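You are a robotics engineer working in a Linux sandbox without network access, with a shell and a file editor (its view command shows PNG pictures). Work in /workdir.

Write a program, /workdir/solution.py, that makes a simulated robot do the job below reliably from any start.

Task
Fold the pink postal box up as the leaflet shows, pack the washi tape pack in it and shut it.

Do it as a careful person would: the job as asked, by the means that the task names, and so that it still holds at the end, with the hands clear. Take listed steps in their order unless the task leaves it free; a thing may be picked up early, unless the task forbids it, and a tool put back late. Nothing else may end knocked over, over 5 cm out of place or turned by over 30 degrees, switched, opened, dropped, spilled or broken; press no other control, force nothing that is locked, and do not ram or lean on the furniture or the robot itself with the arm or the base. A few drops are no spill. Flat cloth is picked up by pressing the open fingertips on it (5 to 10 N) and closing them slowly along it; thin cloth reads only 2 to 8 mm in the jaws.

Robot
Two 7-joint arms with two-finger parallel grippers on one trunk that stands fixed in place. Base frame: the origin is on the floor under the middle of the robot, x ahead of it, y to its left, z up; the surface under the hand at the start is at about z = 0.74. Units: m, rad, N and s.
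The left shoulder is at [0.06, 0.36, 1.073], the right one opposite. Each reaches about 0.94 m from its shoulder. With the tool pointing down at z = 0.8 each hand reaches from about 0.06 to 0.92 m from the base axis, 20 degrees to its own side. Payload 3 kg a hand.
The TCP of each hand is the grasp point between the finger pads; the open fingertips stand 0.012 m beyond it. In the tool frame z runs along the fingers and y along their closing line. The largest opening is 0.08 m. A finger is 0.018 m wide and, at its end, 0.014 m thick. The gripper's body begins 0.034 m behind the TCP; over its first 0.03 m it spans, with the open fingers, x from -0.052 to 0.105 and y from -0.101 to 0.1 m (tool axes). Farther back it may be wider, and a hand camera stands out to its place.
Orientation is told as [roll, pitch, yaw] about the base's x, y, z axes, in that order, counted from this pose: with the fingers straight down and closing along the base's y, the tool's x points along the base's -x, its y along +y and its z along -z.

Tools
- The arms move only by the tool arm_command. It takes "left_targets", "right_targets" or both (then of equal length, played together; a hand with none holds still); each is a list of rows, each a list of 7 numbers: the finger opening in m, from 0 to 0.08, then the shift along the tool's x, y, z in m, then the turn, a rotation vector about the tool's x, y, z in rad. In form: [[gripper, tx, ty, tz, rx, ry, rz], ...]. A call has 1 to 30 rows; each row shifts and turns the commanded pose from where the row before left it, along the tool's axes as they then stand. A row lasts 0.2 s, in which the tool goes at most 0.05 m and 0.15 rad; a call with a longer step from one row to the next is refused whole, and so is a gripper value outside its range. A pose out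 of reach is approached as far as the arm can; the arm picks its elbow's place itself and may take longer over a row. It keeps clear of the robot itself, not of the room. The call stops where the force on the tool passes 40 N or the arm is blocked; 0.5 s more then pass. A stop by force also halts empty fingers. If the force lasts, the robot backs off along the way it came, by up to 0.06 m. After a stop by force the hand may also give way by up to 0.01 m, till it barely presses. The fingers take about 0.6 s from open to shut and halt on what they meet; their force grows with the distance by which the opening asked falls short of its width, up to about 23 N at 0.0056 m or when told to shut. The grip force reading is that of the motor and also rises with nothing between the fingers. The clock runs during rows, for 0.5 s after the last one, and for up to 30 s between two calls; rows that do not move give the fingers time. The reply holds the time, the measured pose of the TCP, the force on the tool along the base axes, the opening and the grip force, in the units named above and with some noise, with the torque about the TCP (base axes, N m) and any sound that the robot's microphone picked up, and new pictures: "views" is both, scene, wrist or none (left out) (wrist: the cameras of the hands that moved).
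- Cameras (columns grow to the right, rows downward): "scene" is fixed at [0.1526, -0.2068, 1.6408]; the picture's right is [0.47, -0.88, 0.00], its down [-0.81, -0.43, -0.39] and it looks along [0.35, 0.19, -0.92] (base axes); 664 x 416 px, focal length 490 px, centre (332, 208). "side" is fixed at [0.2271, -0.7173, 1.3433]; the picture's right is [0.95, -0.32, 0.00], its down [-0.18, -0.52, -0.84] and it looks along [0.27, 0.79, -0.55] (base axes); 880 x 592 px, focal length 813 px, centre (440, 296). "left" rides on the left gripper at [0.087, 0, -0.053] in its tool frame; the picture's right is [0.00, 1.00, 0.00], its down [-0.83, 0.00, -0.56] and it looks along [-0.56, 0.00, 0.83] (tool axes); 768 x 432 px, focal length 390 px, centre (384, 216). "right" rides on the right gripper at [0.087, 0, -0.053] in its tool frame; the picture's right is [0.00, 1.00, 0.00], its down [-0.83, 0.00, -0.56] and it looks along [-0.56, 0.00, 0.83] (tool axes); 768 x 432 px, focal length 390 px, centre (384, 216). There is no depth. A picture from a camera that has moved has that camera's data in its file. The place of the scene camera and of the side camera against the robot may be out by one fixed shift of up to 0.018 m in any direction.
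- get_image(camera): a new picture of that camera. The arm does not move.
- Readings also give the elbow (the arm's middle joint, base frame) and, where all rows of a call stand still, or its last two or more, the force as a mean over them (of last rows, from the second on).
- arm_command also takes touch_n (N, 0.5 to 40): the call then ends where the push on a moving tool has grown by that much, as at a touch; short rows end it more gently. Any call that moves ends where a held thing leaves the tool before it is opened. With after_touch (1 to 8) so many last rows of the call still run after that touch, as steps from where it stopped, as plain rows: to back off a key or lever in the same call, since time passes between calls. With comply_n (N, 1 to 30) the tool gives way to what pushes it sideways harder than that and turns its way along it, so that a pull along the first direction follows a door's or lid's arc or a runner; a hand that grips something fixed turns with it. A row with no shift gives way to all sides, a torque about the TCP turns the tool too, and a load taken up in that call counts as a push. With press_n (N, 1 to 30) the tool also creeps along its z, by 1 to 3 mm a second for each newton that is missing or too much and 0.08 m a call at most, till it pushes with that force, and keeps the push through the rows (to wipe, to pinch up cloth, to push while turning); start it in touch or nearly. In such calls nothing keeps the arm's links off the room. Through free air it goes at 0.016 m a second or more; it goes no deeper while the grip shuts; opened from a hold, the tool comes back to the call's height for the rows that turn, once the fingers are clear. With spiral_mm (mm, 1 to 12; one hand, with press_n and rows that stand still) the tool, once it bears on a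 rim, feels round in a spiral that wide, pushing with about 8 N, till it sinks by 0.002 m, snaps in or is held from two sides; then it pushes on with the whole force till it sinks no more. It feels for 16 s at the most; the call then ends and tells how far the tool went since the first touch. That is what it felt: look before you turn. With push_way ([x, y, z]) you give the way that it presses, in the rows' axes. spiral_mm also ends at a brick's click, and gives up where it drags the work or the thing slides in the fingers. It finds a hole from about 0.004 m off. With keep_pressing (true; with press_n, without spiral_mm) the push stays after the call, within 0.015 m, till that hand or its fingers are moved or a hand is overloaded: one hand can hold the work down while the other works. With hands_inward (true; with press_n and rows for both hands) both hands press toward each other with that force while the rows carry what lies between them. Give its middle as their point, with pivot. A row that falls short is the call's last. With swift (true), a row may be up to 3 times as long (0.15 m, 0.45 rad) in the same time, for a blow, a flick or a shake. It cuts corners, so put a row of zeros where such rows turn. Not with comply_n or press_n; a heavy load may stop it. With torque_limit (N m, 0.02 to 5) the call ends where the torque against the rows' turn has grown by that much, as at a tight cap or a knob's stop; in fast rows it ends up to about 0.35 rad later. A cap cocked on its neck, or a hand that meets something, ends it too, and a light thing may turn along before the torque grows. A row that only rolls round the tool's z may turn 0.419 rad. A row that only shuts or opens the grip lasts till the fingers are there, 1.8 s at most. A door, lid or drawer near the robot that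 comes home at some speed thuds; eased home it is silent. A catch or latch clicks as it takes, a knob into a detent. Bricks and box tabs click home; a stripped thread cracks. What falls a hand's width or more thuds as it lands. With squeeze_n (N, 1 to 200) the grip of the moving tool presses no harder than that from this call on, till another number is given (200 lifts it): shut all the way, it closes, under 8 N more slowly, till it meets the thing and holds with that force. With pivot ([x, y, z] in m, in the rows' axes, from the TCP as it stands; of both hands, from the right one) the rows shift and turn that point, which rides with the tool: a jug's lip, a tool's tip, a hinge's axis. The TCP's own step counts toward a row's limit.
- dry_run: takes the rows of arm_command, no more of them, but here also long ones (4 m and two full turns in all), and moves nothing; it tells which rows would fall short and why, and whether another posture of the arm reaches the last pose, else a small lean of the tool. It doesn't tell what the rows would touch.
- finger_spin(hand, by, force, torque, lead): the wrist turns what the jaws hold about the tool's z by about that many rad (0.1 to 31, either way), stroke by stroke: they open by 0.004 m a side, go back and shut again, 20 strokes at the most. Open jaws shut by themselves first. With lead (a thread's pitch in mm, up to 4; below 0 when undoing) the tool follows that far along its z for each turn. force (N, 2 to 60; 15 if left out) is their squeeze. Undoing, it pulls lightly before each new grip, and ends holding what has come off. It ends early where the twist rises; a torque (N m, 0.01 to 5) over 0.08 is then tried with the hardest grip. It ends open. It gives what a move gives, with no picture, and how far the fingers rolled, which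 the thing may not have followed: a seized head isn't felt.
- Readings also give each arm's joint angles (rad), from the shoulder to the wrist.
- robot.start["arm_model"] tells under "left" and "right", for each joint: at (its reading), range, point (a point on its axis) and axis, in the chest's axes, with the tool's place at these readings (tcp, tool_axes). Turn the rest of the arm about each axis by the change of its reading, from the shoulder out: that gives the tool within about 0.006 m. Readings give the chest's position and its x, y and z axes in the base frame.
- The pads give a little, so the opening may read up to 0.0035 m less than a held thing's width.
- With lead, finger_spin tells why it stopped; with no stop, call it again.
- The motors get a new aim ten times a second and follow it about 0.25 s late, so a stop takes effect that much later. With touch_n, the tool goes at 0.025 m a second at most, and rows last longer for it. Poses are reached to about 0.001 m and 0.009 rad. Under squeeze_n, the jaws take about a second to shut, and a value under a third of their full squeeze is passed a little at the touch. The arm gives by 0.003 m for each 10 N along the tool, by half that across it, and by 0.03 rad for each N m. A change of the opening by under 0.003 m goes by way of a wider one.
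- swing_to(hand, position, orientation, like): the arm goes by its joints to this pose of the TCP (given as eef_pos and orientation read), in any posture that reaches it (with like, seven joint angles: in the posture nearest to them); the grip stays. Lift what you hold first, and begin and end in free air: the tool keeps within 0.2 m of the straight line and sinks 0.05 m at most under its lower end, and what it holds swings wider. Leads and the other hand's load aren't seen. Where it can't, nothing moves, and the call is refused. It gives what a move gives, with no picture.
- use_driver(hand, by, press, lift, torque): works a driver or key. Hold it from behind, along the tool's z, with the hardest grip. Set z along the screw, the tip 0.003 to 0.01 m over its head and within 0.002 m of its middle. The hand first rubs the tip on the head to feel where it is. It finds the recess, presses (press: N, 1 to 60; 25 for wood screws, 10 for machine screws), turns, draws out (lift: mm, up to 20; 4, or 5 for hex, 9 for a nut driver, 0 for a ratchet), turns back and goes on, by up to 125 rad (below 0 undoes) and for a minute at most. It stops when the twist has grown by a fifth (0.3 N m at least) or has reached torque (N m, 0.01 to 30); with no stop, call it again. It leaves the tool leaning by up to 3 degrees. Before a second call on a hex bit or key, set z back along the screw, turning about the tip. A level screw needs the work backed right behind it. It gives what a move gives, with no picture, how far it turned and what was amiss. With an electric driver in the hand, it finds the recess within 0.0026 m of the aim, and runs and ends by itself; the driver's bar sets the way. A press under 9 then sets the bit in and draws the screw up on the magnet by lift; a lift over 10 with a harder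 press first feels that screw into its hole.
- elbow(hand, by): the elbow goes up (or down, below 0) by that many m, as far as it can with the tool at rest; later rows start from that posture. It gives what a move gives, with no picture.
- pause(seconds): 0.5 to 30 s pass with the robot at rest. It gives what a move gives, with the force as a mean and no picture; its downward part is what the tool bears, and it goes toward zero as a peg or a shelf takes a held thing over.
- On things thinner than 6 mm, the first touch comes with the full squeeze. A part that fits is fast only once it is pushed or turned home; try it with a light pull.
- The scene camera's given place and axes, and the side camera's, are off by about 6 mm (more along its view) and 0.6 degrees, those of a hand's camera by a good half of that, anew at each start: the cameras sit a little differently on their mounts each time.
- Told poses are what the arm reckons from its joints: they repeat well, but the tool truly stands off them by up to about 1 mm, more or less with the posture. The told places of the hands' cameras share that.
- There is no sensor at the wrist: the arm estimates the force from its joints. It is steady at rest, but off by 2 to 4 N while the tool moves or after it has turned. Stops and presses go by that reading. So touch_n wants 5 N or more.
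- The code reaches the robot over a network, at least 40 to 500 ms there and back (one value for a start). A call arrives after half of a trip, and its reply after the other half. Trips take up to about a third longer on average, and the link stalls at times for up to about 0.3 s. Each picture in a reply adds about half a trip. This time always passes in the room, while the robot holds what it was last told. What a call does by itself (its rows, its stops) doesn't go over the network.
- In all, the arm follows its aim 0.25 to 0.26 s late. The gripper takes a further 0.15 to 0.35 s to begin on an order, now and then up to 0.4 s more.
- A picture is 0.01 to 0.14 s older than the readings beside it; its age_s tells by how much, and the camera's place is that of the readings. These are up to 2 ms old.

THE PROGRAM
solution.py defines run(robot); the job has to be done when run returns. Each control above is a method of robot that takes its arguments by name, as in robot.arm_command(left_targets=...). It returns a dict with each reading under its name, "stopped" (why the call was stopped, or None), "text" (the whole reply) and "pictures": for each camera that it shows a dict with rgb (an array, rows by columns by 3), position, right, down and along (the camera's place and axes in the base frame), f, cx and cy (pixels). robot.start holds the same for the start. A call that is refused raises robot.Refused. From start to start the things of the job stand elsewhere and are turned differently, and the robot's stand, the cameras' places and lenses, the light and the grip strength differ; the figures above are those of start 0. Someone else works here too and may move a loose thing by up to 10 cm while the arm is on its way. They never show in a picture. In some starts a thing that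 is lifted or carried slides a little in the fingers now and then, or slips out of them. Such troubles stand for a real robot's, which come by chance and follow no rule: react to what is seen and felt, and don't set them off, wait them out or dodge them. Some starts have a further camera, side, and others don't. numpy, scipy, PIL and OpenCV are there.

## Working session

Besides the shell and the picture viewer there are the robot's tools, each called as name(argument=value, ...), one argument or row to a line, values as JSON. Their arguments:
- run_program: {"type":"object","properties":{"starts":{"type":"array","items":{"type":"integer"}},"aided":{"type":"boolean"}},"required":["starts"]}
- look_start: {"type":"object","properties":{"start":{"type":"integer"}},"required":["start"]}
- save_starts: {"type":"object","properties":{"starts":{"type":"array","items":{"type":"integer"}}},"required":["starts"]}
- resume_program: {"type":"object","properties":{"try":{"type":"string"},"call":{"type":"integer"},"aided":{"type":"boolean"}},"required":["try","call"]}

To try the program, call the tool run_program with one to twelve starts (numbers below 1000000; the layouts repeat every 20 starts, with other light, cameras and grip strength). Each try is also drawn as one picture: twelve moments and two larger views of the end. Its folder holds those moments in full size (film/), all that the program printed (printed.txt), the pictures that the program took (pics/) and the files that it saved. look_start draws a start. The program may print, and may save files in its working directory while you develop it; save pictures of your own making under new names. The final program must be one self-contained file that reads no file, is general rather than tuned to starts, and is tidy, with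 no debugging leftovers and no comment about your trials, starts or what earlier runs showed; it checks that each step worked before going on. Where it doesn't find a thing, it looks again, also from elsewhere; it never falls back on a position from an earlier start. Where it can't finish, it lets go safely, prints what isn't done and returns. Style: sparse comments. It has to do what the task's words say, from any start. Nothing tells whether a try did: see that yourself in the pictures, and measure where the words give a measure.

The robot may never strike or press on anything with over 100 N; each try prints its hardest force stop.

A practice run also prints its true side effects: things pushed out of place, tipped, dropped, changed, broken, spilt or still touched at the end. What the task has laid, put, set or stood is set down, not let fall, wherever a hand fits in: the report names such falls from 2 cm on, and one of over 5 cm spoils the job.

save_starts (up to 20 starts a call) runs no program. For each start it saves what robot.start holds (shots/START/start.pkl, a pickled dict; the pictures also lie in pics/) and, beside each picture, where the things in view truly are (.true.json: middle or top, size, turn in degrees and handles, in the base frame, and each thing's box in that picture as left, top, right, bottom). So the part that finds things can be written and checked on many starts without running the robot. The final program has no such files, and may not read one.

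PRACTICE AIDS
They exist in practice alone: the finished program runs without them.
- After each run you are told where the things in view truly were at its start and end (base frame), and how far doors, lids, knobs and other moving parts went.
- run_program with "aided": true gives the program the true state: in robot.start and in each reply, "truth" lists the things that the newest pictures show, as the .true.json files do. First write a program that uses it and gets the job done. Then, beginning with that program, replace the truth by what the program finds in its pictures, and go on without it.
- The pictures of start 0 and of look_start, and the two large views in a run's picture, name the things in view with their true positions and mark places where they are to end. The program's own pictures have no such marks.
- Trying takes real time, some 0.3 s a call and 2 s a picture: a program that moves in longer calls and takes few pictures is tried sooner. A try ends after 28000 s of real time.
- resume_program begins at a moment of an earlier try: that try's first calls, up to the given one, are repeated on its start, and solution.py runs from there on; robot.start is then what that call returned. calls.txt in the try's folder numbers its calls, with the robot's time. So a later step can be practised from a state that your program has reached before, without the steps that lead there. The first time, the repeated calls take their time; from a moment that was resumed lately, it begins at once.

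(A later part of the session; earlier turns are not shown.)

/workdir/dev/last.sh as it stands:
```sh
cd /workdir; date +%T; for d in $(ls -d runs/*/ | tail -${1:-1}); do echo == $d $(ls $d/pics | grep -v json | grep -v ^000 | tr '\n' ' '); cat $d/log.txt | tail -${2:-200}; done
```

View /workdir/pics/m.png

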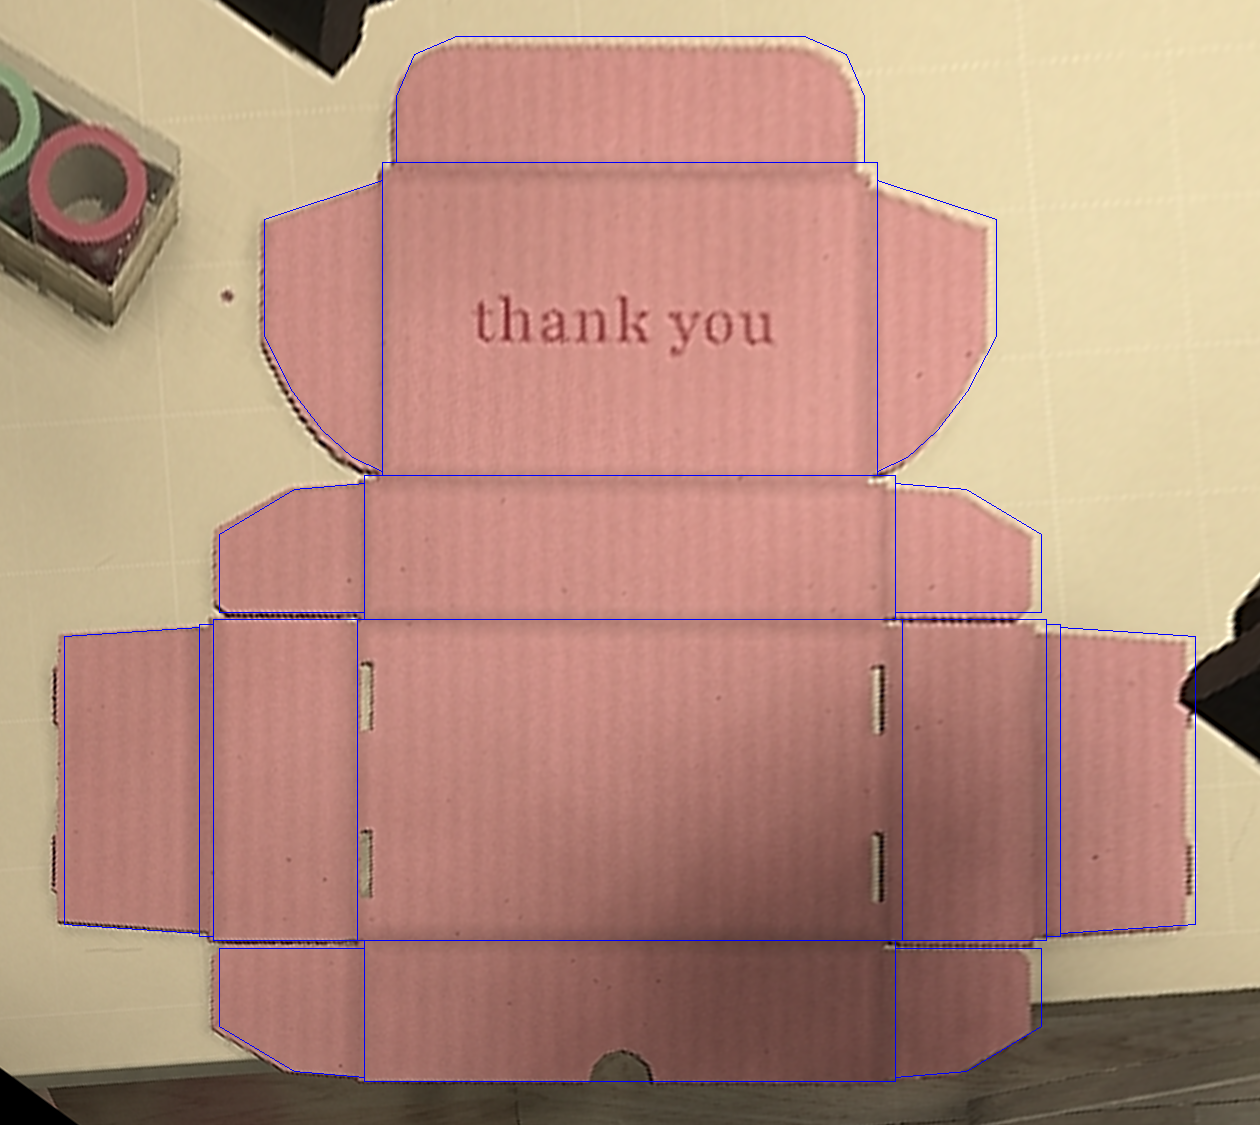

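run_program(
  starts=[16],
  aided=true,
)

```text
start 16: the program ran to its end; ended at 509 s after 284 calls; force stops 0; side effects: none; picture: runs/061_start16/film.png
truly, at the start (base frame, m): pink postal box middle [0.359, -0.101, 0.741], turned -94.0 degrees; washi tape pack middle [0.578, 0.098, 0.75], turned 55.0 degrees; pink postal box inside top [0.363, -0.101, 0.742], turned -94.0 degrees; pink postal box right back ear middle [0.427, -0.218, 0.741], turned to 0.0 degrees (shut 90.0, open 0.0); pink postal box right lid wing middle [0.507, -0.212, 0.741], turned to 0.0 degrees (shut 90.0, open 0.0); leaflet middle [0.784, -0.115, 0.873], turned -90.0 degrees; pink postal box right inner wall middle [0.347, -0.267, 0.741], turned to 0.0 degrees (shut 90.0, open 0.0); pink postal box right wall top middle [0.349, -0.242, 0.741], turned to 0.0 degrees (shut 90.0, open 0.0); letter peg middle [0.475, -0.5, 0.767], turned -90.0 degrees; pink postal box left lid wing middle [0.522, -0.013, 0.741], turned to 0.0 degrees (shut 90.0, open 0.0); pink postal box right outer wall middle [0.351, -0.215, 0.741], turned to 0.0 degrees (shut 90.0, open 0.0); letter peg middle [0.42, -0.5, 0.767], turned -90.0 degrees; letter peg middle [0.53, -0.5, 0.767], turned -90.0 degrees; letter rack middle [0.475, -0.5, 0.75], turned -90.0 degrees; pink postal box lid middle [0.513, -0.112, 0.741], turned to -0.0 degrees (shut 90.0, open 0.0); pink postal box back wall middle [0.437, -0.106, 0.741], turned to -0.0 degrees (shut 90.0, open 0.0)
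truly, at the end (base frame, m): pink postal box middle [0.428, -0.095, 0.741], turned -68.0 degrees; washi tape pack middle [0.614, 0.128, 0.75], turned 180.0 degrees; pink postal box inside top [0.432, -0.093, 0.742], turned -68.0 degrees; pink postal box left wall top middle [0.395, -0.012, 0.789], turned to 89.0 degrees (shut 90.0, open 0.0); pink postal box left front ear middle [0.367, -0.024, 0.763], turned to 89.5 degrees (shut 90.0, open 0.0); pink postal box left inner wall middle [0.396, -0.015, 0.766], turned to 90.1 degrees (shut 90.0, open 0.0); pink postal box front wall middle [0.379, -0.114, 0.765], turned to 90.2 degrees (shut 90.0, open 0.0); pink postal box left outer wall middle [0.394, -0.01, 0.765], turned to 89.4 degrees (shut 90.0, open 0.0); pink postal box left back ear middle [0.424, -0.001, 0.764], turned to 89.5 degrees (shut 90.0, open 0.0); pink postal box left lid wing middle [0.486, 0.037, 0.814], turned to 0.0 degrees (shut 90.0, open 0.0); pink postal box right lid wing middle [0.552, -0.144, 0.827], turned to 56.0 degrees (shut 90.0, open 0.0); pink postal box back wall middle [0.478, -0.074, 0.765], turned to 89.2 degrees (shut 90.0, open 0.0); pink postal box lid middle [0.522, -0.057, 0.813], turned to -61.5 degrees (shut 90.0, open 0.0); pink postal box right wall top middle [0.462, -0.177, 0.789], turned to 90.5 degrees (shut 90.0, open 0.0); pink postal box right front ear middle [0.433, -0.188, 0.763], turned to 89.5 degrees (shut 90.0, open 0.0); pink postal box right inner wall middle [0.461, -0.174, 0.765], turned to 88.6 degrees (shut 90.0, open 0.0)
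truly, parts that move: pink postal box right back ear turns from 90 (shut) to 0 (open) degrees: 0 at the start, -32.8 to 141.6 on the way, 89.5 at the end; pink postal box right lid wing turns from 90 (shut) to 0 (open) degrees: 0 at the start, -1 to 117.3 on the way, 56 at the end; pink postal box right inner wall turns from 90 (shut) to 0 (open) degrees: 0 at the start, 0 to 105.2 on the way, 88.6 at the end; pink postal box right wall top turns from 90 (shut) to 0 (open) degrees: 0 at the start, 0 to 94 on the way, 90.5 at the end; pink postal box left lid wing turns from 90 (shut) to 0 (open) degrees: 0 at the start, 0 to 0 on the way, 0 at the end; pink postal box right outer wall turns from 90 (shut) to 0 (open) degrees: 0 at the start, -1.8 to 90.5 on the way, 89.4 at the end; pink postal box lid turns from 90 (shut) to 0 (open) degrees: -0 at the start, -114.5 to 4.8 on the way, -61.5 at the end; pink postal box back wall turns from 90 (shut) to 0 (open) degrees: -0 at the start, -0.1 to 153.6 on the way, 89.2 at the end
folding the right lid wing: not done yet
folding the right lid wing: not done yet
folding the right lid wing: not done yet
folding the right lid wing: not done yet
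folding the right lid wing: not done yet
```

```bash
cd /workdir && sh dev/last.sh 1 400 | tail -n +26 | grep -v "swing_to |\[0 0 1\] 0/0$"
```

```text
  40:59 slide+25 l[-155.9 -67.4 3.9] e[-0.1 0.5 -0.1] F[0 -1 0] g0.0 r[156.7 69.3 3.9] e[0.3 0.1 -0.1] F[-1 2 0] g0.0 |[0 0 1] 0/0
  41:62 feel+2 l[-155.9 -67.4 0.6] e[-0.1 0.3 2.1] F[-1 -1 0] g0.0 |[0 0 1] 0/0 !!stopped in row 12 (left hand): the force on the tool changed by as much as was asked; the commanded pose now l
  42:63 feel+4 l[-155.6 -67.6 3.7] e[0.2 0.0 -0.2] F[-1 0 -1] g0.0 |[0 0 1] 0/0
  43:66 feel+2 r[156.6 69.1 0.5] e[0.0 -0.1 2.0] F[0 -1 1] g0.0 |[0 0 1] 0/0 !!stopped in row 14 (right hand): the force on the tool changed by as much as was asked; the commanded pose now 
  44:67 feel+4 r[156.8 69.2 3.4] e[0.2 0.0 -0.5] F[0 0 1] g0.0 |[0 0 1] 0/0
  45:68 slide+33 l[-152.5 -64.2 1.0] e[-0.6 -0.4 -0.2] F[-2 -2 2] g0.0 r[153.7 65.9 1.4] e[1.3 0.7 0.3] F[2 1 2] g0.0 |[0 0 1] 0/0
  46:70 slide+33 l[-153.2 -83.4 0.8] e[-0.5 0.0 -0.5] F[-4 -1 -1] g0.0 r[142.4 66.9 1.4] e[0.6 0.3 0.5] F[3 1 2] g0.0 |[-5 -8 1] 4/0
  47:72 rise+2 l[-152 -65 131] e[0.1 -0.2 0.2] F[0 0 -3] g0.0 |[-2 -1 1] 0/0
  48:74 rise+2 r[151 65 130] e[-0.8 0.0 -0.7] F[0 -1 0] g0.0 |[-2 -1 1] 0/0
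  49:76 view+3 swing_to |[-2 -1 1] 0/0
  50:80 view+3 swing_to |[-2 -1 1] 0/0
  54:82 fold_front+8 r[202 31 215] e[0.0 0.2 0.1] F[0 2 1] g79.7 |[0 0 1] 0/0
  59:87 fold_front+10 r[10 30 10] e[-0.1 -1.2 0.1] F[0 -1 1] g79.7 |[0 0 1] 0/0
  60:89 fold_front+11 r[10 30 7] e[0.1 -0.6 -2.9] F[1 -4 16] g79.7 |[0 0 1] 0/0
  63:90 fold_front+16 l[-198 31 215] e[0.3 -0.8 0.2] F[0 -1 -2] g29.9 |[0 0 1] 0/0
  65:96 fold_front+18 l[-39.8 -114.3 -12.5] e[0.2 0.2 -0.2] F[0 -2 -1] g29.9 |[0 0 1] 0/0
  66:99 fold_front+20 l[-41 -101 6] e[-0.7 -1.9 0.1] F[-1 -8 -6] g30.1 |[0 2 1] 0/0 front=18
  67:103 fold_front+21 l[-40 -30 19] e[-0.2 -1.2 1.7] F[-2 -6 4] g29.9 |[0 2 1] 0/0 rfe=-10 lfe=-10 front=143
  68:114 fold_front+22 pause l[-40 -30 18] e[-0.2 -0.9 1.4] F[-2 -5 4] g29.9 r[10 32 7] e[-0.1 2.6 -0.1] F[1 -1 15] g79.7 |[0 3 1] 0/0 rfe=-13 lfe=-13
  69:117 fold_front+23 l[-161 -79 138] e[-0.1 -0.5 -0.4] F[0 -1 -3] g29.9 |[0 3 1] 0/0 rfe=-0 lfe=-0 front=86
  70:118 rise+2 r[10 30 133] e[0.5 0.5 -4.7] F[0 -1 0] g79.7 |[0 3 1] 0/0
  71:122 view+3 swing_to |[0 3 1] 0/0
  72:125 view+3 swing_to |[0 3 1] 0/0
STEP folding the back wall 75 {'box': [353.0, -93.0, -90.0], 'edge': 275, 'end': 175, 'holder': None, 'locked': set()}
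  80:131 hold+6 l[18 -54 28] e[0.3 -0.5 -0.2] F[0 1 0] g39.9 |[0 0 1] 0/0
  81:133 hold+7 l[18 -54 28] e[0.0 -0.1 0.0] F[0 1 -1] g1.9 |[0 0 1] 0/0 front=90
  82:134 carry+4 l[18 -37 28] e[-0.7 -0.1 0.2] F[-1 0 -2] g1.9 |[1 17 1] -2/0
  86:139 fold_back+23 l[18 -48 137] e[-0.5 0.5 -0.2] F[0 0 -3] g1.9 r[112 156 79] e[-0.9 -0.2 -0.2] F[0 -1 0] g69.9 |[-1 -4 91] 0/22 front=79
  87:142 fold_back+25 r[80 157 33] e[-1.0 0.5 0.4] F[0 -3 0] g69.9 |[-1 -4 91] 0/22
  88:145 fold_back+27 l[19 -53 48] e[0.4 0.3 0.2] F[1 -1 0] g1.9 r[102 132 132] e[0.8 -0.1 0.5] F[1 -2 -2] g69.9 |[0 -3 40] 0/21 back=2 front=111
  89:146 fold_back+30 r[102 149 104] e[-0.4 -0.2 0.6] F[1 -1 -2] g5.8 |[0 -3 40] 0/20
  90:147 fold_back+31 r[102 149 104] e[-0.4 -0.2 0.5] F[1 -2 -3] g1.5 |[0 -3 39] 0/19 lid=5
  91:152 pleat+8 l[18 -60 28] e[0.2 -0.7 0.5] F[-1 -2 -1] g1.9 r[102 60 68] e[0.2 3.6 4.9] F[2 6 13] g1.9 |[0 -1 1] 0/0 rbe=-7 lid=-106 back=147 lbe=-7 front=79
  92:183 fold_back+33 pause l[18 -60 28] e[0.1 -0.5 0.4] F[-1 -1 -3] g1.9 r[102 56 65] e[-0.2 0.3 1.7] F[3 1 4] g1.7 |[0 -1 1] 0/0 rbe=-33 lid=-111 back=154 lbe=-33
  93:185 pleat+8 l[18 -57 28] e[0.1 -0.2 0.0] F[1 -1 -2] g1.9 r[102 106 86] e[0.1 -0.6 0.2] F[0 -2 -3] g1.5 |[0 0 1] 0/0 rbe=-16 lid=-54 back=89 front=83
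  94:186 fold_back+35 l[19 -55 29] e[1.0 -0.7 0.6] F[0 -2 -3] g1.9 |[1 -1 2] 0/0 front=90
  95:187 fold_back+36 r[102 106 86] e[-0.4 -0.1 0.2] F[0 -2 -2] g50.3 |[0 0 1] 0/0 lid=-58 back=84
  96:189 fold_back+37 r[162 106 166] e[0.0 -0.9 0.0] F[1 -1 -2] g50.3 |[0 0 1] 0/0 lbe=-16
  97:193 view+3 swing_to |[0 0 1] 0/0 back=82
STEP folding the right back ear in 99 {'box': [370.0, -95.0, -92.0], 'edge': 275, 'end': 175, 'holder': 'left', 'locked': set()}
  100:195 release+3 l[18 -53 28] e[0.0 0.3 0.2] F[0 -1 -3] g29.8 |[0 0 1] 0/0 front=86
  101:196 rise+2 l[18 -54 158] e[-0.1 0.2 -0.4] F[0 -1 -2] g29.8 |[0 0 1] 0/0
  106:200 hold+6 l[-55 -53 28] e[0.1 0.2 0.2] F[0 -1 1] g39.8 |[0 0 1] 0/0
  107:202 hold+7 l[-55 -53 28] e[-0.1 0.1 0.1] F[0 -1 0] g1.9 |[0 -1 1] 0/0 lid=-60 front=90
  108:204 carry+4 l[-31 -12 28] e[-0.2 -0.8 -0.1] F[-1 0 -1] g1.9 |[-2 59 1] 24/0 back=80
  109:209 view+3 swing_to |[0 -1 1] 0/0
  113:213 fold_ear+12 r[153 98 75] e[0.1 -0.3 -0.6] F[0 -3 -1] g0.0 |[0 0 1] 0/0
  114:216 fold_ear+13 r[68 25 17] e[1.7 -1.1 0.2] F[3 -2 -1] g0.0 |[-4 4 4] 2/2 rbe=136 rw=96 lid=-57 back=76
  115:220 fold_ear+14 pause l[-55 -52 28] e[-0.8 0.2 0.2] F[-3 1 -1] g1.9 r[67 25 18] e[0.7 -0.9 0.6] F[2 -2 -1] g0.0 |[-2 2 4] 1/2 rbe=142 rw=108 back=73
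  116:222 fold_ear+15 r[149 40 148] e[0.6 -0.8 -0.6] F[-1 -2 -1] g0.0 |[0 0 2] 0/1 rbe=80 rw=59 back=76 lbe=-14
  117:225 view+3 swing_to |[0 0 2] 0/1
STEP folding the right front ear in 119 {'box': [429.0, -95.0, -68.0], 'edge': 275, 'end': 175, 'holder': 'left', 'locked': set()}
  122:231 fold_ear+11 swing_to |[0 0 2] 0/1
  123:232 fold_ear+12 r[153 -84 76] e[0.0 -0.5 -0.1] F[0 -1 -1] g0.0 |[-1 0 2] 0/1
  124:236 fold_ear+13 r[66 -26 17] e[0.0 0.2 -0.4] F[0 0 -1] g0.0 |[0 0 2] 0/1 rfe=151
  125:239 fold_ear+14 pause l[-55 -53 28] e[-0.1 -0.6 0.0] F[1 0 -2] g1.9 r[66 -26 17] e[-0.1 0.4 -0.3] F[-1 -1 0] g0.0 |[0 0 2] 0/1
  126:242 fold_ear+15 r[148 -37 148] e[0.4 -0.5 -0.5] F[1 0 0] g0.0 |[-1 0 2] 0/1 rfe=86
  127:247 view+3 swing_to |[-1 0 2] 0/1
STEP folding the left back ear in 129 {'box': [429.0, -94.0, -68.0], 'edge': 275, 'end': 175, 'holder': 'left', 'locked': set()}
  130:249 release+3 l[-54 -53 28] e[-0.2 -0.4 0.0] F[1 0 -3] g29.8 |[0 0 1] 0/0 front=86
  131:250 rise+2 l[-54 -52 158] e[-0.1 0.6 -0.3] F[1 1 -3] g29.8 |[0 0 1] 0/0
  137:258 hold+6 r[55 -55 28] e[-0.3 -1.3 0.0] F[1 2 0] g39.9 |[0 0 1] 0/0
  138:259 hold+7 r[55 -54 28] e[0.2 -0.1 -0.4] F[1 2 -1] g1.9 |[0 -1 1] 0/0 lid=-60 front=90
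  139:261 carry+4 r[31 -70 28] e[-0.6 0.0 0.1] F[1 1 -2] g1.9 |[1 -1 1] -22/0
  140:263 view+3 swing_to |[0 -2 1] 0/0
  143:265 fold_ear+11 swing_to |[0 1 1] 0/0
  144:266 fold_ear+12 l[-154 98 76] e[-0.6 -0.3 0.3] F[0 1 -1] g0.0 |[0 0 1] 0/0
  145:270 fold_ear+13 l[-66 27 17] e[-0.1 0.6 0.1] F[-2 0 -4] g0.0 |[0 1 1] 0/0 back=83 lbe=149
  146:274 fold_ear+14 pause l[-66 26 17] e[-0.2 0.3 0.0] F[-1 0 -3] g0.0 r[54 -52 28] e[-0.4 0.1 0.1] F[0 1 -1] g1.9 |[0 1 1] 0/0
  147:276 fold_ear+15 l[-148 41 148] e[-0.4 0.3 -0.6] F[0 2 -3] g0.0 |[0 1 1] 0/0 back=81 lbe=84
STEP folding the left front ear in 150 {'box': [428.0, -95.0, -90.0], 'edge': 275, 'end': 175, 'holder': 'right', 'locked': set()}
  154:283 fold_ear+12 l[-152 -85 76] e[1.3 -1.1 0.2] F[1 1 -4] g0.0 |[0 0 1] 0/0
  155:286 fold_ear+13 l[-66 -26 17] e[-0.1 -0.2 -0.2] F[1 0 -1] g0.0 |[0 0 1] 0/0 lfe=154
  156:290 fold_ear+14 pause l[-66 -26 17] e[-0.4 -0.1 -0.3] F[1 0 -1] g0.0 r[54 -52 28] e[-0.4 0.0 0.1] F[0 0 0] g1.9 |[0 0 1] 0/0
  157:292 fold_ear+15 l[-148 -37 149] e[-0.3 -0.3 0.2] F[0 1 -2] g0.0 |[0 1 1] 0/0 lfe=88
  158:295 view+3 swing_to |[0 1 1] 0/0
STEP locking the left side wall 160 {'box': [429.0, -95.0, -90.0], 'edge': 275, 'end': 175, 'holder': 'right', 'locked': set()}
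  163:298 fold_side+15 swing_to |[0 1 1] 0/0
  164:299 fold_side+17 l[-226 -15 63] e[0.3 0.1 0.0] F[1 2 -2] g0.0 r[60 -52 47] e[0.0 0.1 0.4] F[0 1 0] g1.9 |[1 0 22] 0/10 rO=5 front=84
  165:301 fold_side+18 l[-191 -15 17] e[-1.4 0.1 -0.1] F[-2 1 -2] g0.0 |[1 0 22] 0/10
  166:303 fold_side+19 l[-177 -15 19] e[-1.4 -0.2 0.3] F[-3 0 -2] g0.0 r[55 -52 28] e[-0.3 -0.2 0.4] F[1 1 -1] g1.9 |[0 0 1] 0/0 rO=1 lI=15 lT=21 lO=14 front=90
  167:305 fold_side+20 l[-122 -15 58] e[-1.2 -0.1 0.0] F[-3 1 -4] g0.0 |[0 1 1] 0/0 lI=5 lT=13 lO=69
  168:307 fold_side+21 l[-104 -15 77] e[-0.8 0.2 -0.1] F[0 1 -4] g0.0 |[0 1 1] 0/0 lbe=88 lO=84
  169:308 fold_side+22 l[-67 -15 65] e[-1.1 -0.4 -0.7] F[-1 1 -2] g0.0 |[0 0 1] 0/0 lbe=93 lI=14 lT=51 lO=91 lfe=90
  170:310 fold_side+24 l[-89 -15 58] e[-0.6 -0.3 -0.1] F[2 1 -2] g54.6 |[0 1 1] 0/0 lbe=88 lT=67 lO=82
  171:313 fold_side+25 l[-81 -15 12] e[-0.6 0.0 -0.2] F[1 0 0] g35.7 |[0 1 1] 0/0 back=83 lI=84 lO=89
  172:315 fold_side+28 l[-89 -15 12] e[-0.4 0.1 -0.4] F[4 0 -3] g6.5 |[-1 0 1] 0/0 lI=109 lT=72
  173:316 fold_side+30 l[-89 -15 7] e[-0.4 0.2 -0.1] F[0 1 0] g6.6 |[-1 0 1] 0/0
  174:319 fold_side+30 l[-88.2 -14.4 3.7] e[0.4 0.6 -3.3] F[-3 -6 27] g7.5 |[0 0 2] 0/0 lI=91 lT=89 !!heard: click, click
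  175:320 fold_side+37 l[-87.2 -14.2 3.3] e[1.1 0.2 -0.4] F[-2 -5 26] g20.6 |[0 0 1] 0/0 lbe=91
  176:322 fold_side+38 l[-141 -14 147] e[-1.4 1.1 -12.6] F[2 -1 -2] g20.6 |[0 1 1] 0/0
  177:326 view+3 swing_to |[0 1 1] 0/0
STEP locking the right side wall 179 {'box': [428.0, -95.0, -90.0], 'edge': 275, 'end': 175, 'holder': 'right', 'locked': {'left'}}
  180:328 release+3 r[54 -52 28] e[-0.5 -0.1 0.3] F[1 1 0] g29.8 |[0 0 1] 0/0
  181:329 rise+2 r[55 -52 158] e[0.1 0.6 -0.1] F[0 2 -2] g29.8 |[0 0 1] 0/0
  187:339 hold+6 l[-54 -54 28] e[0.6 -0.2 -0.4] F[1 0 -2] g40.5 |[0 0 1] 0/0
  188:340 hold+7 l[-55 -54 28] e[0.0 0.1 -0.1] F[1 -1 -3] g1.9 |[0 -1 1] 0/0
  189:342 carry+4 l[-31 -68 29] e[0.0 0.0 0.9] F[1 1 -4] g1.9 |[0 1 2] 22/0
  190:348 view+3 swing_to |[0 -1 1] 0/0
  194:351 fold_side+17 l[-60 -53 47] e[-0.1 -0.1 0.7] F[1 0 -4] g1.9 r[226 -15 62] e[0.3 -0.3 -0.6] F[0 -1 0] g0.0 |[-2 0 28] 0/8
  195:353 fold_side+18 r[190 -15 17] e[0.5 0.0 -0.3] F[1 -1 0] g0.0 |[-2 0 27] 0/8
  196:355 fold_side+19 l[-54 -53 28] e[-0.2 -0.3 0.7] F[-1 -1 -1] g1.9 r[176 -15 19] e[1.0 0.0 0.0] F[1 -1 0] g0.0 |[0 0 2] 0/0 rI=11 rT=12 rO=23
  197:357 fold_side+20 r[122 -16 58] e[1.1 -0.5 0.0] F[1 -1 0] g0.0 |[-1 0 1] 0/0 rbe=86 rI=4 rT=5 rO=71 rfe=88
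  198:358 fold_side+21 r[104 -15 77] e[1.0 -0.3 -0.2] F[1 -1 0] g0.0 |[0 0 2] 0/0 rbe=89 rO=87
  199:360 fold_side+22 r[66 -16 66] e[-0.1 -0.6 0.2] F[1 -1 0] g0.0 |[-1 0 1] 0/0 rI=12 rT=53 rO=90
  200:362 fold_side+24 r[88 -16 57] e[0.1 -0.9 -0.8] F[0 -2 0] g54.1 |[0 0 1] 0/0 rT=70 rO=81
  201:365 fold_side+25 r[80 -16 12] e[0.4 -0.8 -0.1] F[-2 0 1] g36.2 |[0 0 1] 0/0 rI=55 rT=94 rO=89
  202:367 fold_side+28 r[88 -15 12] e[-0.5 -0.2 0.3] F[-1 0 1] g6.5 |[-1 0 1] 0/0 rI=105 rT=75 back=85 !!stopped in row 7 (right hand): the held thing left the tool; the commanded pose is now the measured one
  203:368 fold_side+28 r[88 -15 12] e[-0.4 -0.4 0.2] F[-1 -1 1] g7.0 |[-1 0 1] 0/0 rI=103
  204:369 fold_side+30 r[88 -15 7] e[-0.2 -0.4 0.3] F[0 0 1] g7.0 |[-1 0 1] 0/0 rI=99 rT=81
  205:372 fold_side+30 r[88.6 -14.4 3.8] e[0.0 0.6 -3.2] F[0 -7 28] g7.0 |[-1 0 1] 0/0 rI=88 rT=92 !!heard: click, click
  206:373 fold_side+37 r[88.8 -14.2 3.8] e[0.2 0.2 0.0] F[-1 -5 28] g20.1 |[-1 0 1] 0/0
  207:375 fold_side+38 r[140 -14 150] e[0.2 0.6 -10.3] F[-1 0 -1] g20.1 |[-1 0 1] 0/0
  208:378 view+3 swing_to |[-1 0 1] 0/0
STEP folding the right lid wing 210 {'box': [429.0, -94.0, -68.0], 'edge': 275, 'end': 175, 'holder': 'left', 'locked': {'left', 'right'}}
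  213:381 fold_wing+7 swing_to |[-1 0 1] 0/0
  214:382 fold_wing+8 r[128 121 113] e[0.4 0.1 0.6] F[1 -1 -1] g64.9 |[-1 0 1] 0/0
  215:385 fold_wing+9 r[123 121 44] e[-0.1 -0.3 0.8] F[-1 -2 -1] g28.4 |[0 0 1] 0/0 rw=7 lid=-89
  216:388 fold_wing+10 r[101 115 82] e[3.5 1.9 0.4] F[0 -1 1] g5.8 |[-2 1 1] 0/0 rw=54 lid=-78 !!stopped in row 8 (right hand): the held thing left the tool; the commanded pose is now the measured one
  217:389 fold_wing+10 r[98 113 82] e[0.8 -0.3 0.3] F[0 -1 0] g5.8 |[-1 0 1] 0/0 rw=60
  218:390 fold_wing+11 r[84 120 71] e[1.6 -0.4 -0.6] F[1 0 1] g17.9 |[-1 0 1] 0/0 rw=73 lid=-83
  219:392 fold_wing+12 r[65 120 39] e[2.9 1.0 0.2] F[4 2 0] g18.7 |[-4 0 1] 2/0 rw=104 lid=-100
  220:398 fold_wing+13 pause l[-57 -55 28] e[-2.4 -2.2 -0.1] F[-3 -3 -1] g1.9 r[65 120 39] e[2.5 0.9 0.2] F[3 3 0] g18.5 |[-4 1 1] 2/0 rw=108
  221:400 fold_wing+14 r[97 111 89] e[-0.3 -0.2 0.1] F[0 1 0] g17.9 |[0 0 1] 0/0 rw=54 lid=-59
  222:401 fold_wing+15 r[138 111 189] e[0.4 -0.3 0.1] F[0 0 0] g17.9 |[0 0 1] 0/0
  229:408 fold_wing+8 r[127 121 112] e[0.1 -0.1 -0.5] F[0 -3 0] g64.3 |[0 0 1] 0/0
  230:411 fold_wing+9 r[123 121 43] e[0.1 -0.4 0.0] F[0 -1 -1] g28.7 |[0 -1 1] 0/0 rw=8 lid=-91
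  231:414 fold_wing+10 r[97 112 82] e[-0.1 -0.4 0.0] F[1 0 1] g5.3 |[0 -1 1] 0/0 rw=62 lid=-76
  232:416 fold_wing+11 r[82 120 70] e[-0.3 -0.6 -0.8] F[0 -1 0] g18.4 |[-2 1 1] 1/0 rw=74 lid=-84
  233:418 fold_wing+12 r[64 119 39] e[1.9 0.7 0.1] F[5 2 2] g19.0 |[-4 1 1] 2/0 rw=112 lid=-101
  234:423 fold_wing+13 pause l[-56 -55 28] e[-2.3 -1.9 0.0] F[-3 -4 0] g1.9 r[64 119 39] e[1.5 0.6 0.0] F[4 2 2] g18.9 |[-4 1 1] 2/0 rw=117
  235:426 fold_wing+14 r[97 111 89] e[-0.7 -0.7 0.2] F[0 0 0] g18.4 |[-1 -1 1] 0/0 rw=64 lid=-63
  236:427 fold_wing+15 r[137 110 189] e[-0.4 -0.7 -0.6] F[-1 -1 -1] g18.4 |[-1 -1 1] 0/0
  237:430 view+3 swing_to |[-1 -1 1] 0/0
  243:434 fold_wing+8 r[127 121 113] e[-0.1 -0.1 0.6] F[0 -2 0] g64.4 |[0 0 1] 0/0
  244:436 fold_wing+9 r[126 122 44] e[3.2 0.7 1.3] F[4 -1 4] g28.6 |[0 -1 1] 0/0 rw=45 lid=-114 back=89
  245:439 fold_wing+10 r[97 113 81] e[0.3 -0.1 -0.7] F[0 -2 0] g4.9 |[0 0 1] 0/0 rw=76 lid=-98
  246:441 fold_wing+11 r[83 121 71] e[0.7 0.0 -0.2] F[0 0 2] g17.9 |[0 0 1] 0/0 rw=70 lid=-75 tuck=8
  247:443 fold_wing+12 r[65 120 40] e[3.1 1.5 0.6] F[6 4 1] g18.9 |[-4 1 1] 2/0 rw=108 lid=-102
  248:448 fold_wing+13 pause l[-56 -55 28] e[-2.7 -2.5 0.0] F[-5 -4 -1] g2.0 r[65 120 39] e[2.9 1.6 0.2] F[6 3 1] g18.9 |[-4 1 1] 2/0
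  249:450 fold_wing+14 r[98 111 90] e[-0.1 0.1 0.3] F[-1 -1 1] g17.9 |[0 0 2] 0/0 rw=57 lid=-64
  250:452 fold_wing+15 r[137 111 189] e[-0.4 -0.3 -0.5] F[-1 -1 0] g17.9 |[0 0 1] 0/0
  256:457 fold_wing+7 swing_to |[0 0 2] 0/0
  257:459 fold_wing+8 r[127 121 113] e[0.0 -0.5 -0.2] F[1 -3 -1] g64.4 |[0 0 1] 0/0
  258:462 fold_wing+9 r[124 121 43] e[0.9 -0.5 -0.1] F[0 -2 1] g28.7 |[1 0 1] 0/0 rw=8 lid=-95
  259:465 fold_wing+10 r[98 113 82] e[1.2 0.1 0.6] F[0 2 2] g6.0 |[0 0 1] 0/0 rw=60 lid=-80
  260:466 fold_wing+11 r[84 120 70] e[1.5 -0.4 -0.7] F[0 -1 0] g18.0 |[0 0 1] 0/0 rw=70
  261:468 fold_wing+12 r[65 120 40] e[3.0 1.0 0.7] F[6 3 1] g18.9 |[-4 1 1] 2/0 rw=104 lid=-103
  262:474 fold_wing+13 pause l[-56 -55 28] e[-2.9 -2.4 0.0] F[-5 -3 -1] g2.0 r[65 120 40] e[2.9 0.9 0.8] F[5 3 1] g18.9 |[-4 1 1] 2/0
  263:476 fold_wing+14 r[98 111 90] e[0.0 0.1 0.4] F[-1 -1 0] g17.9 |[0 0 1] 0/0 rw=46 lid=-62
  264:477 fold_wing+15 r[138 111 189] e[0.6 -0.2 -0.2] F[0 -1 0] g17.9 |[0 0 2] 0/0 rw=54
  265:480 view+3 swing_to |[1 0 2] 0/0
  270:483 fold_wing+7 swing_to |[0 0 2] 0/0
  271:484 fold_wing+8 r[128 120 113] e[0.5 -0.7 0.2] F[0 -2 0] g64.3 |[0 0 2] 0/0
  272:487 fold_wing+9 r[123 121 43] e[0.3 -0.2 0.3] F[0 -2 -1] g28.6 |[1 0 1] 0/0 rw=9 lid=-95
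  273:490 fold_wing+10 r[98 113 81] e[0.5 0.3 -0.3] F[-1 -1 0] g5.1 |[1 1 1] 0/0 rw=65 lid=-81
  274:491 fold_wing+11 r[83 120 71] e[0.4 -1.0 0.1] F[0 -1 0] g18.2 |[0 1 1] 0/0 rw=71 lid=-77
  275:493 fold_wing+12 r[65 120 40] e[2.9 1.4 0.6] F[6 3 1] g19.0 |[-3 0 1] 2/0 rw=104 lid=-102
  276:499 fold_wing+13 pause l[-55 -54 28] e[-2.4 -2.2 -0.2] F[-6 -5 -1] g2.0 r[65 120 40] e[2.6 1.4 0.6] F[5 2 0] g19.0 |[-3 1 1] 2/0 rw=107
  277:501 fold_wing+14 r[98 111 89] e[0.3 -0.4 -0.5] F[0 0 0] g18.0 |[1 0 1] 0/0 rw=50 lid=-62
  278:502 fold_wing+15 r[137 111 189] e[-0.3 -0.6 -0.5] F[0 -1 0] g18.0 |[0 1 1] 0/0 rw=56
  279:505 view+3 swing_to |[1 0 1] 0/0
UNFINISHED folding the right lid wing, folding the left lid wing, packi
  282:506 withdraw+14 r[199 31 216] e[-0.1 0.1 -0.1] F[1 2 0] g30.1 |[0 0 1] 0/0
  283:508 release+3 l[-55 -53 28] e[0.0 0.0 0.0] F[-1 1 -3] g29.8 |[0 0 1] 0/0
  284:509 rise+2 l[-54 -53 159] e[0.5 -0.7 0.7] F[0 -2 -3] g29.8 |[0 0 1] 0/0
```

```bash
cd /workdir && grep -n "def fold_wing" -A28 dev/s3.py; grep -n "def flap\|def hook\|def poke" -A7 dev/s3.py | head -40; grep -l "rw=1[0-9][0-9]" runs/*/log.txt; grep -h "rw=\|lw=" runs/04[0-9]*/log.txt | cut -c1-200 | head -40
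```

```text
94:def flap_frame(name,phi,B,along):
95-    lid=panel('lid',dict(B=B,lid=phi-B))
96-    if name=='tk': return lid@shift(along,206,1)@turn(Z,90)
97-    s=1 if name=='rw' else -1
98-    return lid@shift(s*82.5,101.4+along,1)@turn(Z,90-90*s)
99:def hook(length,psi,lean,cam,slack=0,depth=15):
100-    gap=(depth*cos(lean+psi)+1.8)/sin(lean+psi)
101-    return tool((length*cos(psi),0,length*sin(psi)),cam,lean,0,(0,-np.sign(-cam)*(gap/2-.9),-depth)),gap+slack
102:def poke(r,psi,lean,cam,gap=18):
103-    return tool((r*cos(psi)+sin(psi),0,r*sin(psi)-cos(psi)),cam,lean,0,(0,-np.sign(-cam)*gap/2,0)),gap
104-def step_wing(b,h,peak=166):
105-    s,k=side_of(h); cam=-90*s
106-    def at(phi,x): return flap_frame(k+'w',phi,84,60)@x[0],x[1]
107-    first=at(12,hook(44,0,35,cam,40))
108-    b.swing(h,up(110)@first[0]); b.go(h,up(70)@first[0],g=first[1],free=True)
109-    b.go(h,first,*[at(12,hook(39.5,0,35,cam,x)) for x in (40,25,12,4)],v=20,tag='at wing')
runs/039_start16/log.txt
runs/040_start16/log.txt
runs/041_start16/log.txt
runs/043_start16/log.txt
runs/044_start16/log.txt
runs/061_start16/log.txt
[9:324] grab r[54 -53 28] e[0.1 0.3 0 ] F[0 1 -1] g1.9 |box[-1 -1 1] 0/0 F=90 B=91 lfe=87 lbe=88 rfe=90 rbe=90 lO=50 rO=89 rT=88 rI=91 lid=-70 rw=101
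[14:338] STOP hooked l[-94 113 81] e[0 0 0] F[-1 -1 0] g4.9 |box[0 -1 1] 0/0 lw=67 !!stopped in row 8 (left hand): the held thing left the tool; the commanded pose is now the measured one
[16:340] poke l[-66 121 70] e[-1.8 0.2 -1.7] F[-1 -2 -2] g18.5 |box[0 0 1] 0/0 B=89 lid=-90 lw=108
[17:342] over l[-45 119 36] e[-0.9 0.6 -1 ] F[-0 -1 -1] g18.4 |box[-1 -0 1] 0/0 lid=-107 lw=166
[20:350] back l[-81 104 97] e[-0.6 -0.5 -0.5] F[2 1 -2] g18.2 |box[-2 -1 1] 1/0 lid=-70 lw=98
[9:198] grab r[55 -54 28] e[0 -0.2 0.2] F[1 2 -1] g1.9 |box[-0 -1 1] 0/0 F=90 B=84 lfe=-5 lbe=-11 rfe=90 rbe=89 rO=89 rT=88 rI=91 lid=-67 rw=-8
[14:209] lbe l[-66 26 18] e[-0.5 0.5 0.8] F[-1 -2 -2] g0.0 |box[0 -2 2] -0/0 lbe=156 lw=-2
[60:296] STOP hooked l[-94 113 83] e[0 0 0] F[0 -1 -1] g4.6 |box[1 -1 1] 0/0 lid=-83 lw=66 !!stopped in row 8 (left hand): the held thing left the tool; the commanded pose is now the measured one
[62:298] poke l[-65 121 71] e[-0.6 0.3 -1.2] F[-2 -1 -1] g18.0 |box[2 1 1] -1/0 lfe=87 lid=-91 lw=102
[63:300] over l[-44 119 37] e[-0.3 0.7 -0.5] F[-1 -1 -0] g17.9 |box[1 0 1] -1/0 lid=-109 lw=164
[66:308] back l[-80 105 97] e[0.2 0.2 -0.5] F[1 -1 -2] g17.7 |box[1 -1 1] 0/0 lid=-70 lw=96
[79:338] at wing r[105 118 56] e[0.4 0.1 0.1] F[0 -0 -2] g29.1 |box[2 -1 1] 0/0 lid=-78 rw=-5
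[80:341] STOP hooked r[93 113 83] e[0 0 0] F[2 -0 0] g5.4 |box[2 -1 1] 0/0 B=89 rw=70 !!stopped in row 8 (right hand): the held thing left the tool; the commanded pose is now the measured one
[82:343] poke r[65 120 71] e[0.7 -0.5 -0.5] F[1 -0 -0] g18.7 |box[2 0 1] 1/0 lid=-88 rw=115
[83:345] over r[44 118 37] e[0.4 -0.3 -0.4] F[0 1 2] g18.5 |box[3 -1 1] 0/0 lid=-105 rw=172
[86:353] back r[80 105 98] e[-0.1 0.1 -0.1] F[-0 1 -0] g18.4 |box[3 -1 1] 0/0 lid=-70 rw=101
[9:199] grab r[56 -54 28] e[0.2 -0.4 0.2] F[1 1 -1] g1.9 |box[-0 -1 1] 0/0 F=90 B=84 lfe=-5 lbe=-11 rfe=90 rbe=89 rO=89 rT=88 rI=91 lid=-67 rw=-8
[13:208] lbe l[-111 25 16] e[-0.2 -1 0.1] F[0 0 -1] g0.0 |box[-1 -1 1] -0/1 B=92 lbe=75 lw=-2
[9:198] grab r[54 -53 28] e[-0.1 0 -0.3] F[1 2 -1] g1.9 |box[0 0 1] 0/0 F=90 B=84 lfe=-5 lbe=-11 rfe=90 rbe=89 rO=89 rT=88 rI=91 lid=-67 rw=-8
[62:299] hooked l[-95 113 82] e[-0.9 0.5 -0.1] F[-1 1 -2] g5.4 |box[0 0 1] 0/0 lw=64
[63:300] poke l[-64 120 71] e[-0.3 -0.5 -0.8] F[-2 -2 0] g18.5 |box[1 0 1] -1/0 lid=-90 lw=105
[64:302] over l[-44 118 37] e[-0.4 0 0.3] F[-2 -1 0] g18.4 |box[1 0 1] -1/0 lid=-107 lw=164
[67:310] back l[-79 104 98] e[0.5 -0.6 0.4] F[0 -0 -2] g18.4 |box[0 -1 1] 0/0 lid=-70 lw=96
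[80:337] at wing r[104 118 55] e[0.1 -0.4 -0.1] F[1 -1 -2] g28.9 |box[2 -1 2] 0/0 lid=-76 rw=-6
[81:340] STOP hooked r[93 113 82] e[0 0 0] F[0 -0 -1] g5.8 |box[2 -1 2] 0/0 lid=-78 rw=70 !!stopped in row 8 (right hand): the held thing left the tool; the commanded pose is now the measured one
[82:341] hooked r[94 112 82] e[0.5 -0.9 -0.6] F[3 -0 -0] g5.8 |box[3 -1 2] 0/0 rw=68
[83:342] poke r[65 120 72] e[0.5 -0.7 -0.3] F[1 -1 -0] g17.9 |box[1 1 2] 1/1 lid=-87 rw=114
[84:344] over r[44 118 37] e[0.3 -0.2 -0.4] F[0 1 0] g17.7 |box[2 -1 2] 0/1 lid=-105 rw=171
[87:352] back r[80 103 98] e[-0.3 -1.1 -0.2] F[-0 1 1] g17.7 |box[3 -1 2] 0/0 lid=-70 rw=101
[9:198] grab r[55 -53 28] e[-0.1 0.3 0.2] F[1 2 -1] g1.9 |box[0 0 1] 0/0 F=90 B=84 lfe=-5 lbe=-11 rfe=90 rbe=89 rO=89 rT=88 rI=91 lid=-67 rw=-8
[62:298] STOP hooked l[-94 113 83] e[0 0 0] F[-1 0 -0] g4.6 |box[0 0 1] 0/0 lid=-79 lw=66 !!stopped in row 8 (left hand): the held thing left the tool; the commanded pose is now the measured one
[64:301] poke l[-65 120 72] e[-0.8 -0.5 0.3] F[-1 -1 -1] g17.9 |box[1 1 1] -1/0 lid=-90 lw=104
[65:303] over l[-44 118 37] e[-0.1 0 0 ] F[-3 -1 1] g17.7 |box[1 0 1] -1/0 lid=-107 lw=165
[68:311] back l[-80 105 97] e[0.2 0.2 -0.4] F[3 -3 -0] g17.5 |box[0 0 1] 0/0 lid=-70 lw=97
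[81:338] at wing r[104 118 56] e[0 0.1 0 ] F[0 -1 -1] g28.9 |box[1 -1 1] 0/0 lid=-76 rw=-5
[82:340] STOP hooked r[95 113 82] e[0 0 0] F[1 1 0] g5.6 |box[1 -1 1] 0/0 rw=65 !!stopped in row 8 (right hand): the held thing left the tool; the commanded pose is now the measured one
[83:342] hooked r[93 113 83] e[-1.1 0.1 0.1] F[-3 -1 -0] g1.9 |box[3 -2 1] -1/0 B=85 lid=-74 rw=76
[84:343] poke r[64 121 72] e[0.2 -0.1 -0.3] F[1 -1 0] g18.0 |box[-1 0 1] 1/0 lid=-84 rw=111
[85:345] over r[44 118 37] e[0.6 0.1 -0.4] F[0 1 2] g17.9 |box[-0 -0 1] 0/0 lid=-104 rw=168
[88:353] back r[80 105 98] e[0.2 0.4 -0.1] F[-0 1 0] g17.9 |box[1 -1 1] -1/0 lid=-70 rw=99
```

```bash
cd /workdir && sed -n 40,62p dev/s3.py; sed -n 109,200p dev/s3.py; grep -n "def tool" -A8 dev/geo.py
```

```text
    fold(np.linspace(150,90,7),'return',-55)
    b.go(L,g)
    b.grip(R,50,tag='open')
    b.go(R,shift(60)@b.at(R),free=True)
    b.go(R,up(60)@b.at(R)); park(b,R)
    b.pic('scene'); b.report('end')
def step_ear(b,h,end,peak=152):
    s,k=side_of(h); e=1 if end=='b' else -1
    def A(phi,off=0):
        z=14+phi/50
        n=np.array([s*sin(phi),e*cos(phi),0]); way=(27-phi/30)*s*X+(5+3*n[1] if e>0 else 6*n[1])*Y
        p=(s*(88.4+33*cos(phi)),e*(54-33*sin(phi)),z)+n*(12*abs(n[0])+8.6*abs(n[1])+1+off)
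        return tool(p,-90,np.linalg.norm(way),atan(way[1],way[0]))
    start=A(0,18+7*e); above=start@shift(z=-70)
    if e>0: b.swing(h,up(90)@above)
    b.go(h,above,g=0,free=True)
    b.go(h,start,*[A(a) for a in np.linspace(0,75,6)],tag=k+end+'e')
    b.go(h,*[A(a) for a in np.linspace(90,peak,6)],tag=k+end+'e')
    b.pic('side')
    b.pause(3,'')
    b.go(h,*[A(a) for a in np.linspace(peak-20,60,5)],A(60)@shift(z=-70),tag='off',free=True)
def step_side(b,h,g,V=-15):
    s,k=side_of(h); o=other(h); az=90-90*s
    b.go(h,first,*[at(12,hook(39.5,0,35,cam,x)) for x in (40,25,12,4)],v=20,tag='at wing')
    b.go(h,*[at(12,hook(39.5,a,35-a*.35,cam)) for a in np.linspace(0,66,8)],tag='hooked')
    b.go(h,*[at(np.interp(a,[85,130],[12,-19]),poke(np.interp(a,[80,120],[27,31]),a,np.interp(a,[80,120],[10,0]),cam)) for a in np.linspace(80,110,4)],tag='poke')
    b.go(h,*[at(np.interp(a,[85,130],[12,-19]),poke(31,a,0,cam)) for a in np.linspace(120,peak,6)],tag='over')
    b.pic('side'); b.pause(5,'')
    b.go(h,*[at(np.interp(a,[100,140],[20,-19]),poke(31,a,0,cam)) for a in np.linspace(150,80,6)],tag='back')
    b.go(h,up(60)@b.at(h),free=True,tag='off')
def let_go(b,h):
    b.grip(h,30); b.go(h,up(90)@b.at(h),free=True); park(b,h)
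def step_tuck(b,peak=125,U=20):
    cam=-90
    def at(phi,x): return flap_frame('tk',phi,83,U)@x[0],x[1]
    first=at(12,hook(46,0,35,cam,40))
    b.swing(R,up(110)@first[0]); b.go(R,up(70)@first[0],g=first[1],free=True)
    b.go(R,first,*[at(12,hook(42,0,35,cam,x)) for x in (40,25,12,4)],v=20,tag='at tuck')
    b.go(R,*[at(12+a/8,hook(42,a,35-a*.35,cam)) for a in np.linspace(0,66,8)],tag='hooked')
    b.go(R,*[at(20,poke(np.interp(a,[80,110],[29,32]),a,np.interp(a,[80,120],[10,0]),cam)) for a in np.linspace(80,peak,6)],tag='poke')
    def on_tuck(phi,tk,lean,r=32):
        past=phi+tk-lean>180
        p=put(panel('tk',dict(B=83,lid=phi-83,tk=tk)),(U,206+r-13*past,0))
        return tool(p,0,lean,-90,(0,-9-13*past,0))
    def way(phis): return [on_tuck(p,np.interp(p,[20,50,140],[peak,110,106]),np.interp(p,[70,140],[0,20])) for p in phis]
    b.go(R,*way(range(30,71,10)),tag='up')
    b.pic('side')
    b.grip(L,24); b.go(L,up(30)@b.at(L),shift(-60,0,40)@b.at(L),shift(-150,0,60)@b.at(L),free=True,tag='left')
    b.go(R,*way((80,90,100,108)),tag='upright')
    b.pause(5,'')
    b.go(R,on_tuck(95,90,5),on_tuck(85,70,0),up(40)@on_tuck(80,60,0),tag='off')
    park(b,L); b.pic('scene'); b.report('lid up')
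def step_close(b,h=L,U=0,r=27,beta=9,TK=114,peak=175):
    b.locate(); B=90; phi0=b.ang['B']+b.ang['lid']; tk0=b.ang['tk']; flip=turn(Z,180*(h==L))
    gap=r*sin(beta)+r*cos(beta)*np.tan(np.radians(180-TK-beta))+2.4
    def V(phi,tk,g=None,lean=None):
        g=g or gap
        p=put(panel('tk',dict(B=B,lid=phi-B,tk=tk)),(U,206+r,0))
        return tool(p,0,max(-52,phi+tk-270+beta) if lean is None else lean,-90,(0,g/2,0))@flip,g
    def N(tk,phi=92):
        lean=np.interp(tk,[120,170],[30,0])
        return V(phi,tk,r*sin(tk)/cos(lean)+np.interp(tk,[60,100,175],[20,4,2]),phi-90-lean)
    first=N(tk0-25,phi0)
    b.grip(h,44); b.swing(h,up(70)@first[0])
    b.go(h,first,free=True,tag='at')
    b.go(h,*[N(tk0+(110-tk0)*t,phi0+(92-phi0)*t) for t in np.linspace(0,1,7)],tag='folded')
    b.go(h,*[N(a) for a in np.linspace(118,peak,8)],N(peak),tag='pinched')
    b.pic('side')
    b.pause(3,'')
    b.go(h,*[N(a) for a in np.linspace(peak,115,5)],N(100),tag='eased')
    r=17; beta=15; gap=r*sin(beta)+r*cos(beta)*np.tan(np.radians(180-TK-beta))+2.4
    b.go(h,V(92,100,36),*[V(p,TK) for p in range(98,135,7)],tag='half')
    b.go(h,*[V(p,TK) for p in (140,146,151)],tag='near')
    b.pic('side')
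    b.go(h,*[V(p,TK) for p in (155,159,163,166)],tag='in')
    b.pic('side')
    rear=put(b.at(h)@flip,(0,-gap/2,0)); s2=np.hypot(rear[1]-53.5-48*cos(B),rear[2]-49)
    def W(phi,lean,g): return tool(put(panel('lid',dict(B=B,lid=phi-B)),(U,101.4+s2,0)),0,lean,-90,(0,-g/2,0))@flip,g
    b.go(h,W(167,20,gap+6),W(168,14,gap+12),W(169,8,55),W(170,5,55),tag='loose')
    b.go(h,*[W(p,3,55) for p in (174,177,180,182)],tag='home')
    b.go(h,*[W(182,-4,g) for g in (40,25,10,0)],tag='over')
    b.go(h,*[b.at(h)]*10,press_n=14,tag='press')
    b.pic('side'); b.pause(1,'')
    b.go(h,up(40)@b.at(h),tag='off')
    b.pause(10); b.pic('side'); b.report('end')
def grab_side(b,h,v=-30,lean=10):
    s,k=side_of(h); b.locate()
    g=tool((s*88.3,v,28),-90,lean,-90)
    b.swing(h,up(180)@g)
    b.go(h,up(60)@g,g,g=40,free=True)
    b.grip(h,0,tag='grab')
    return g
19:def tool(p, camera, lean=0, toward=0, at=(0, 0, 0)):
20-    m = turn((-sin(toward), cos(toward), 0), lean) @ turn(Z, camera) @ np.diag([1., -1, -1, 1])
21-    return frame(p) @ m @ frame(np.negative(at))
22-def blank():
23-    P = {'base': (None, None, None, [(-90.7, -53.5), (90.7, -53.5), (90.7, 53.5), (-90.7, 53.5)]),
24-         'F': ('base', (0, -53.5, 1), -X, [(-88.4, -53.5), (-88.4, -100.5), (88.4, -100.5), (88.4, -53.5)]),
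25-         'B': ('base', (0, 53.5, 1), X, [(-88.4, 53.5), (88.4, 53.5), (88.4, 101.4), (-88.4, 101.4)]),
26-         'lid': ('B', (0, 101.4, 1), X, [(-82.5, 101.4), (82.5, 101.4), (82.5, 206), (-82.5, 206)]),
27-         'tk': ('lid', (0, 206, 1), X, [(-78, 206), (78, 206), (78, 228), (72, 242), (58, 248), (-58, 248), (-72, 242), (-78, 228)])}
```

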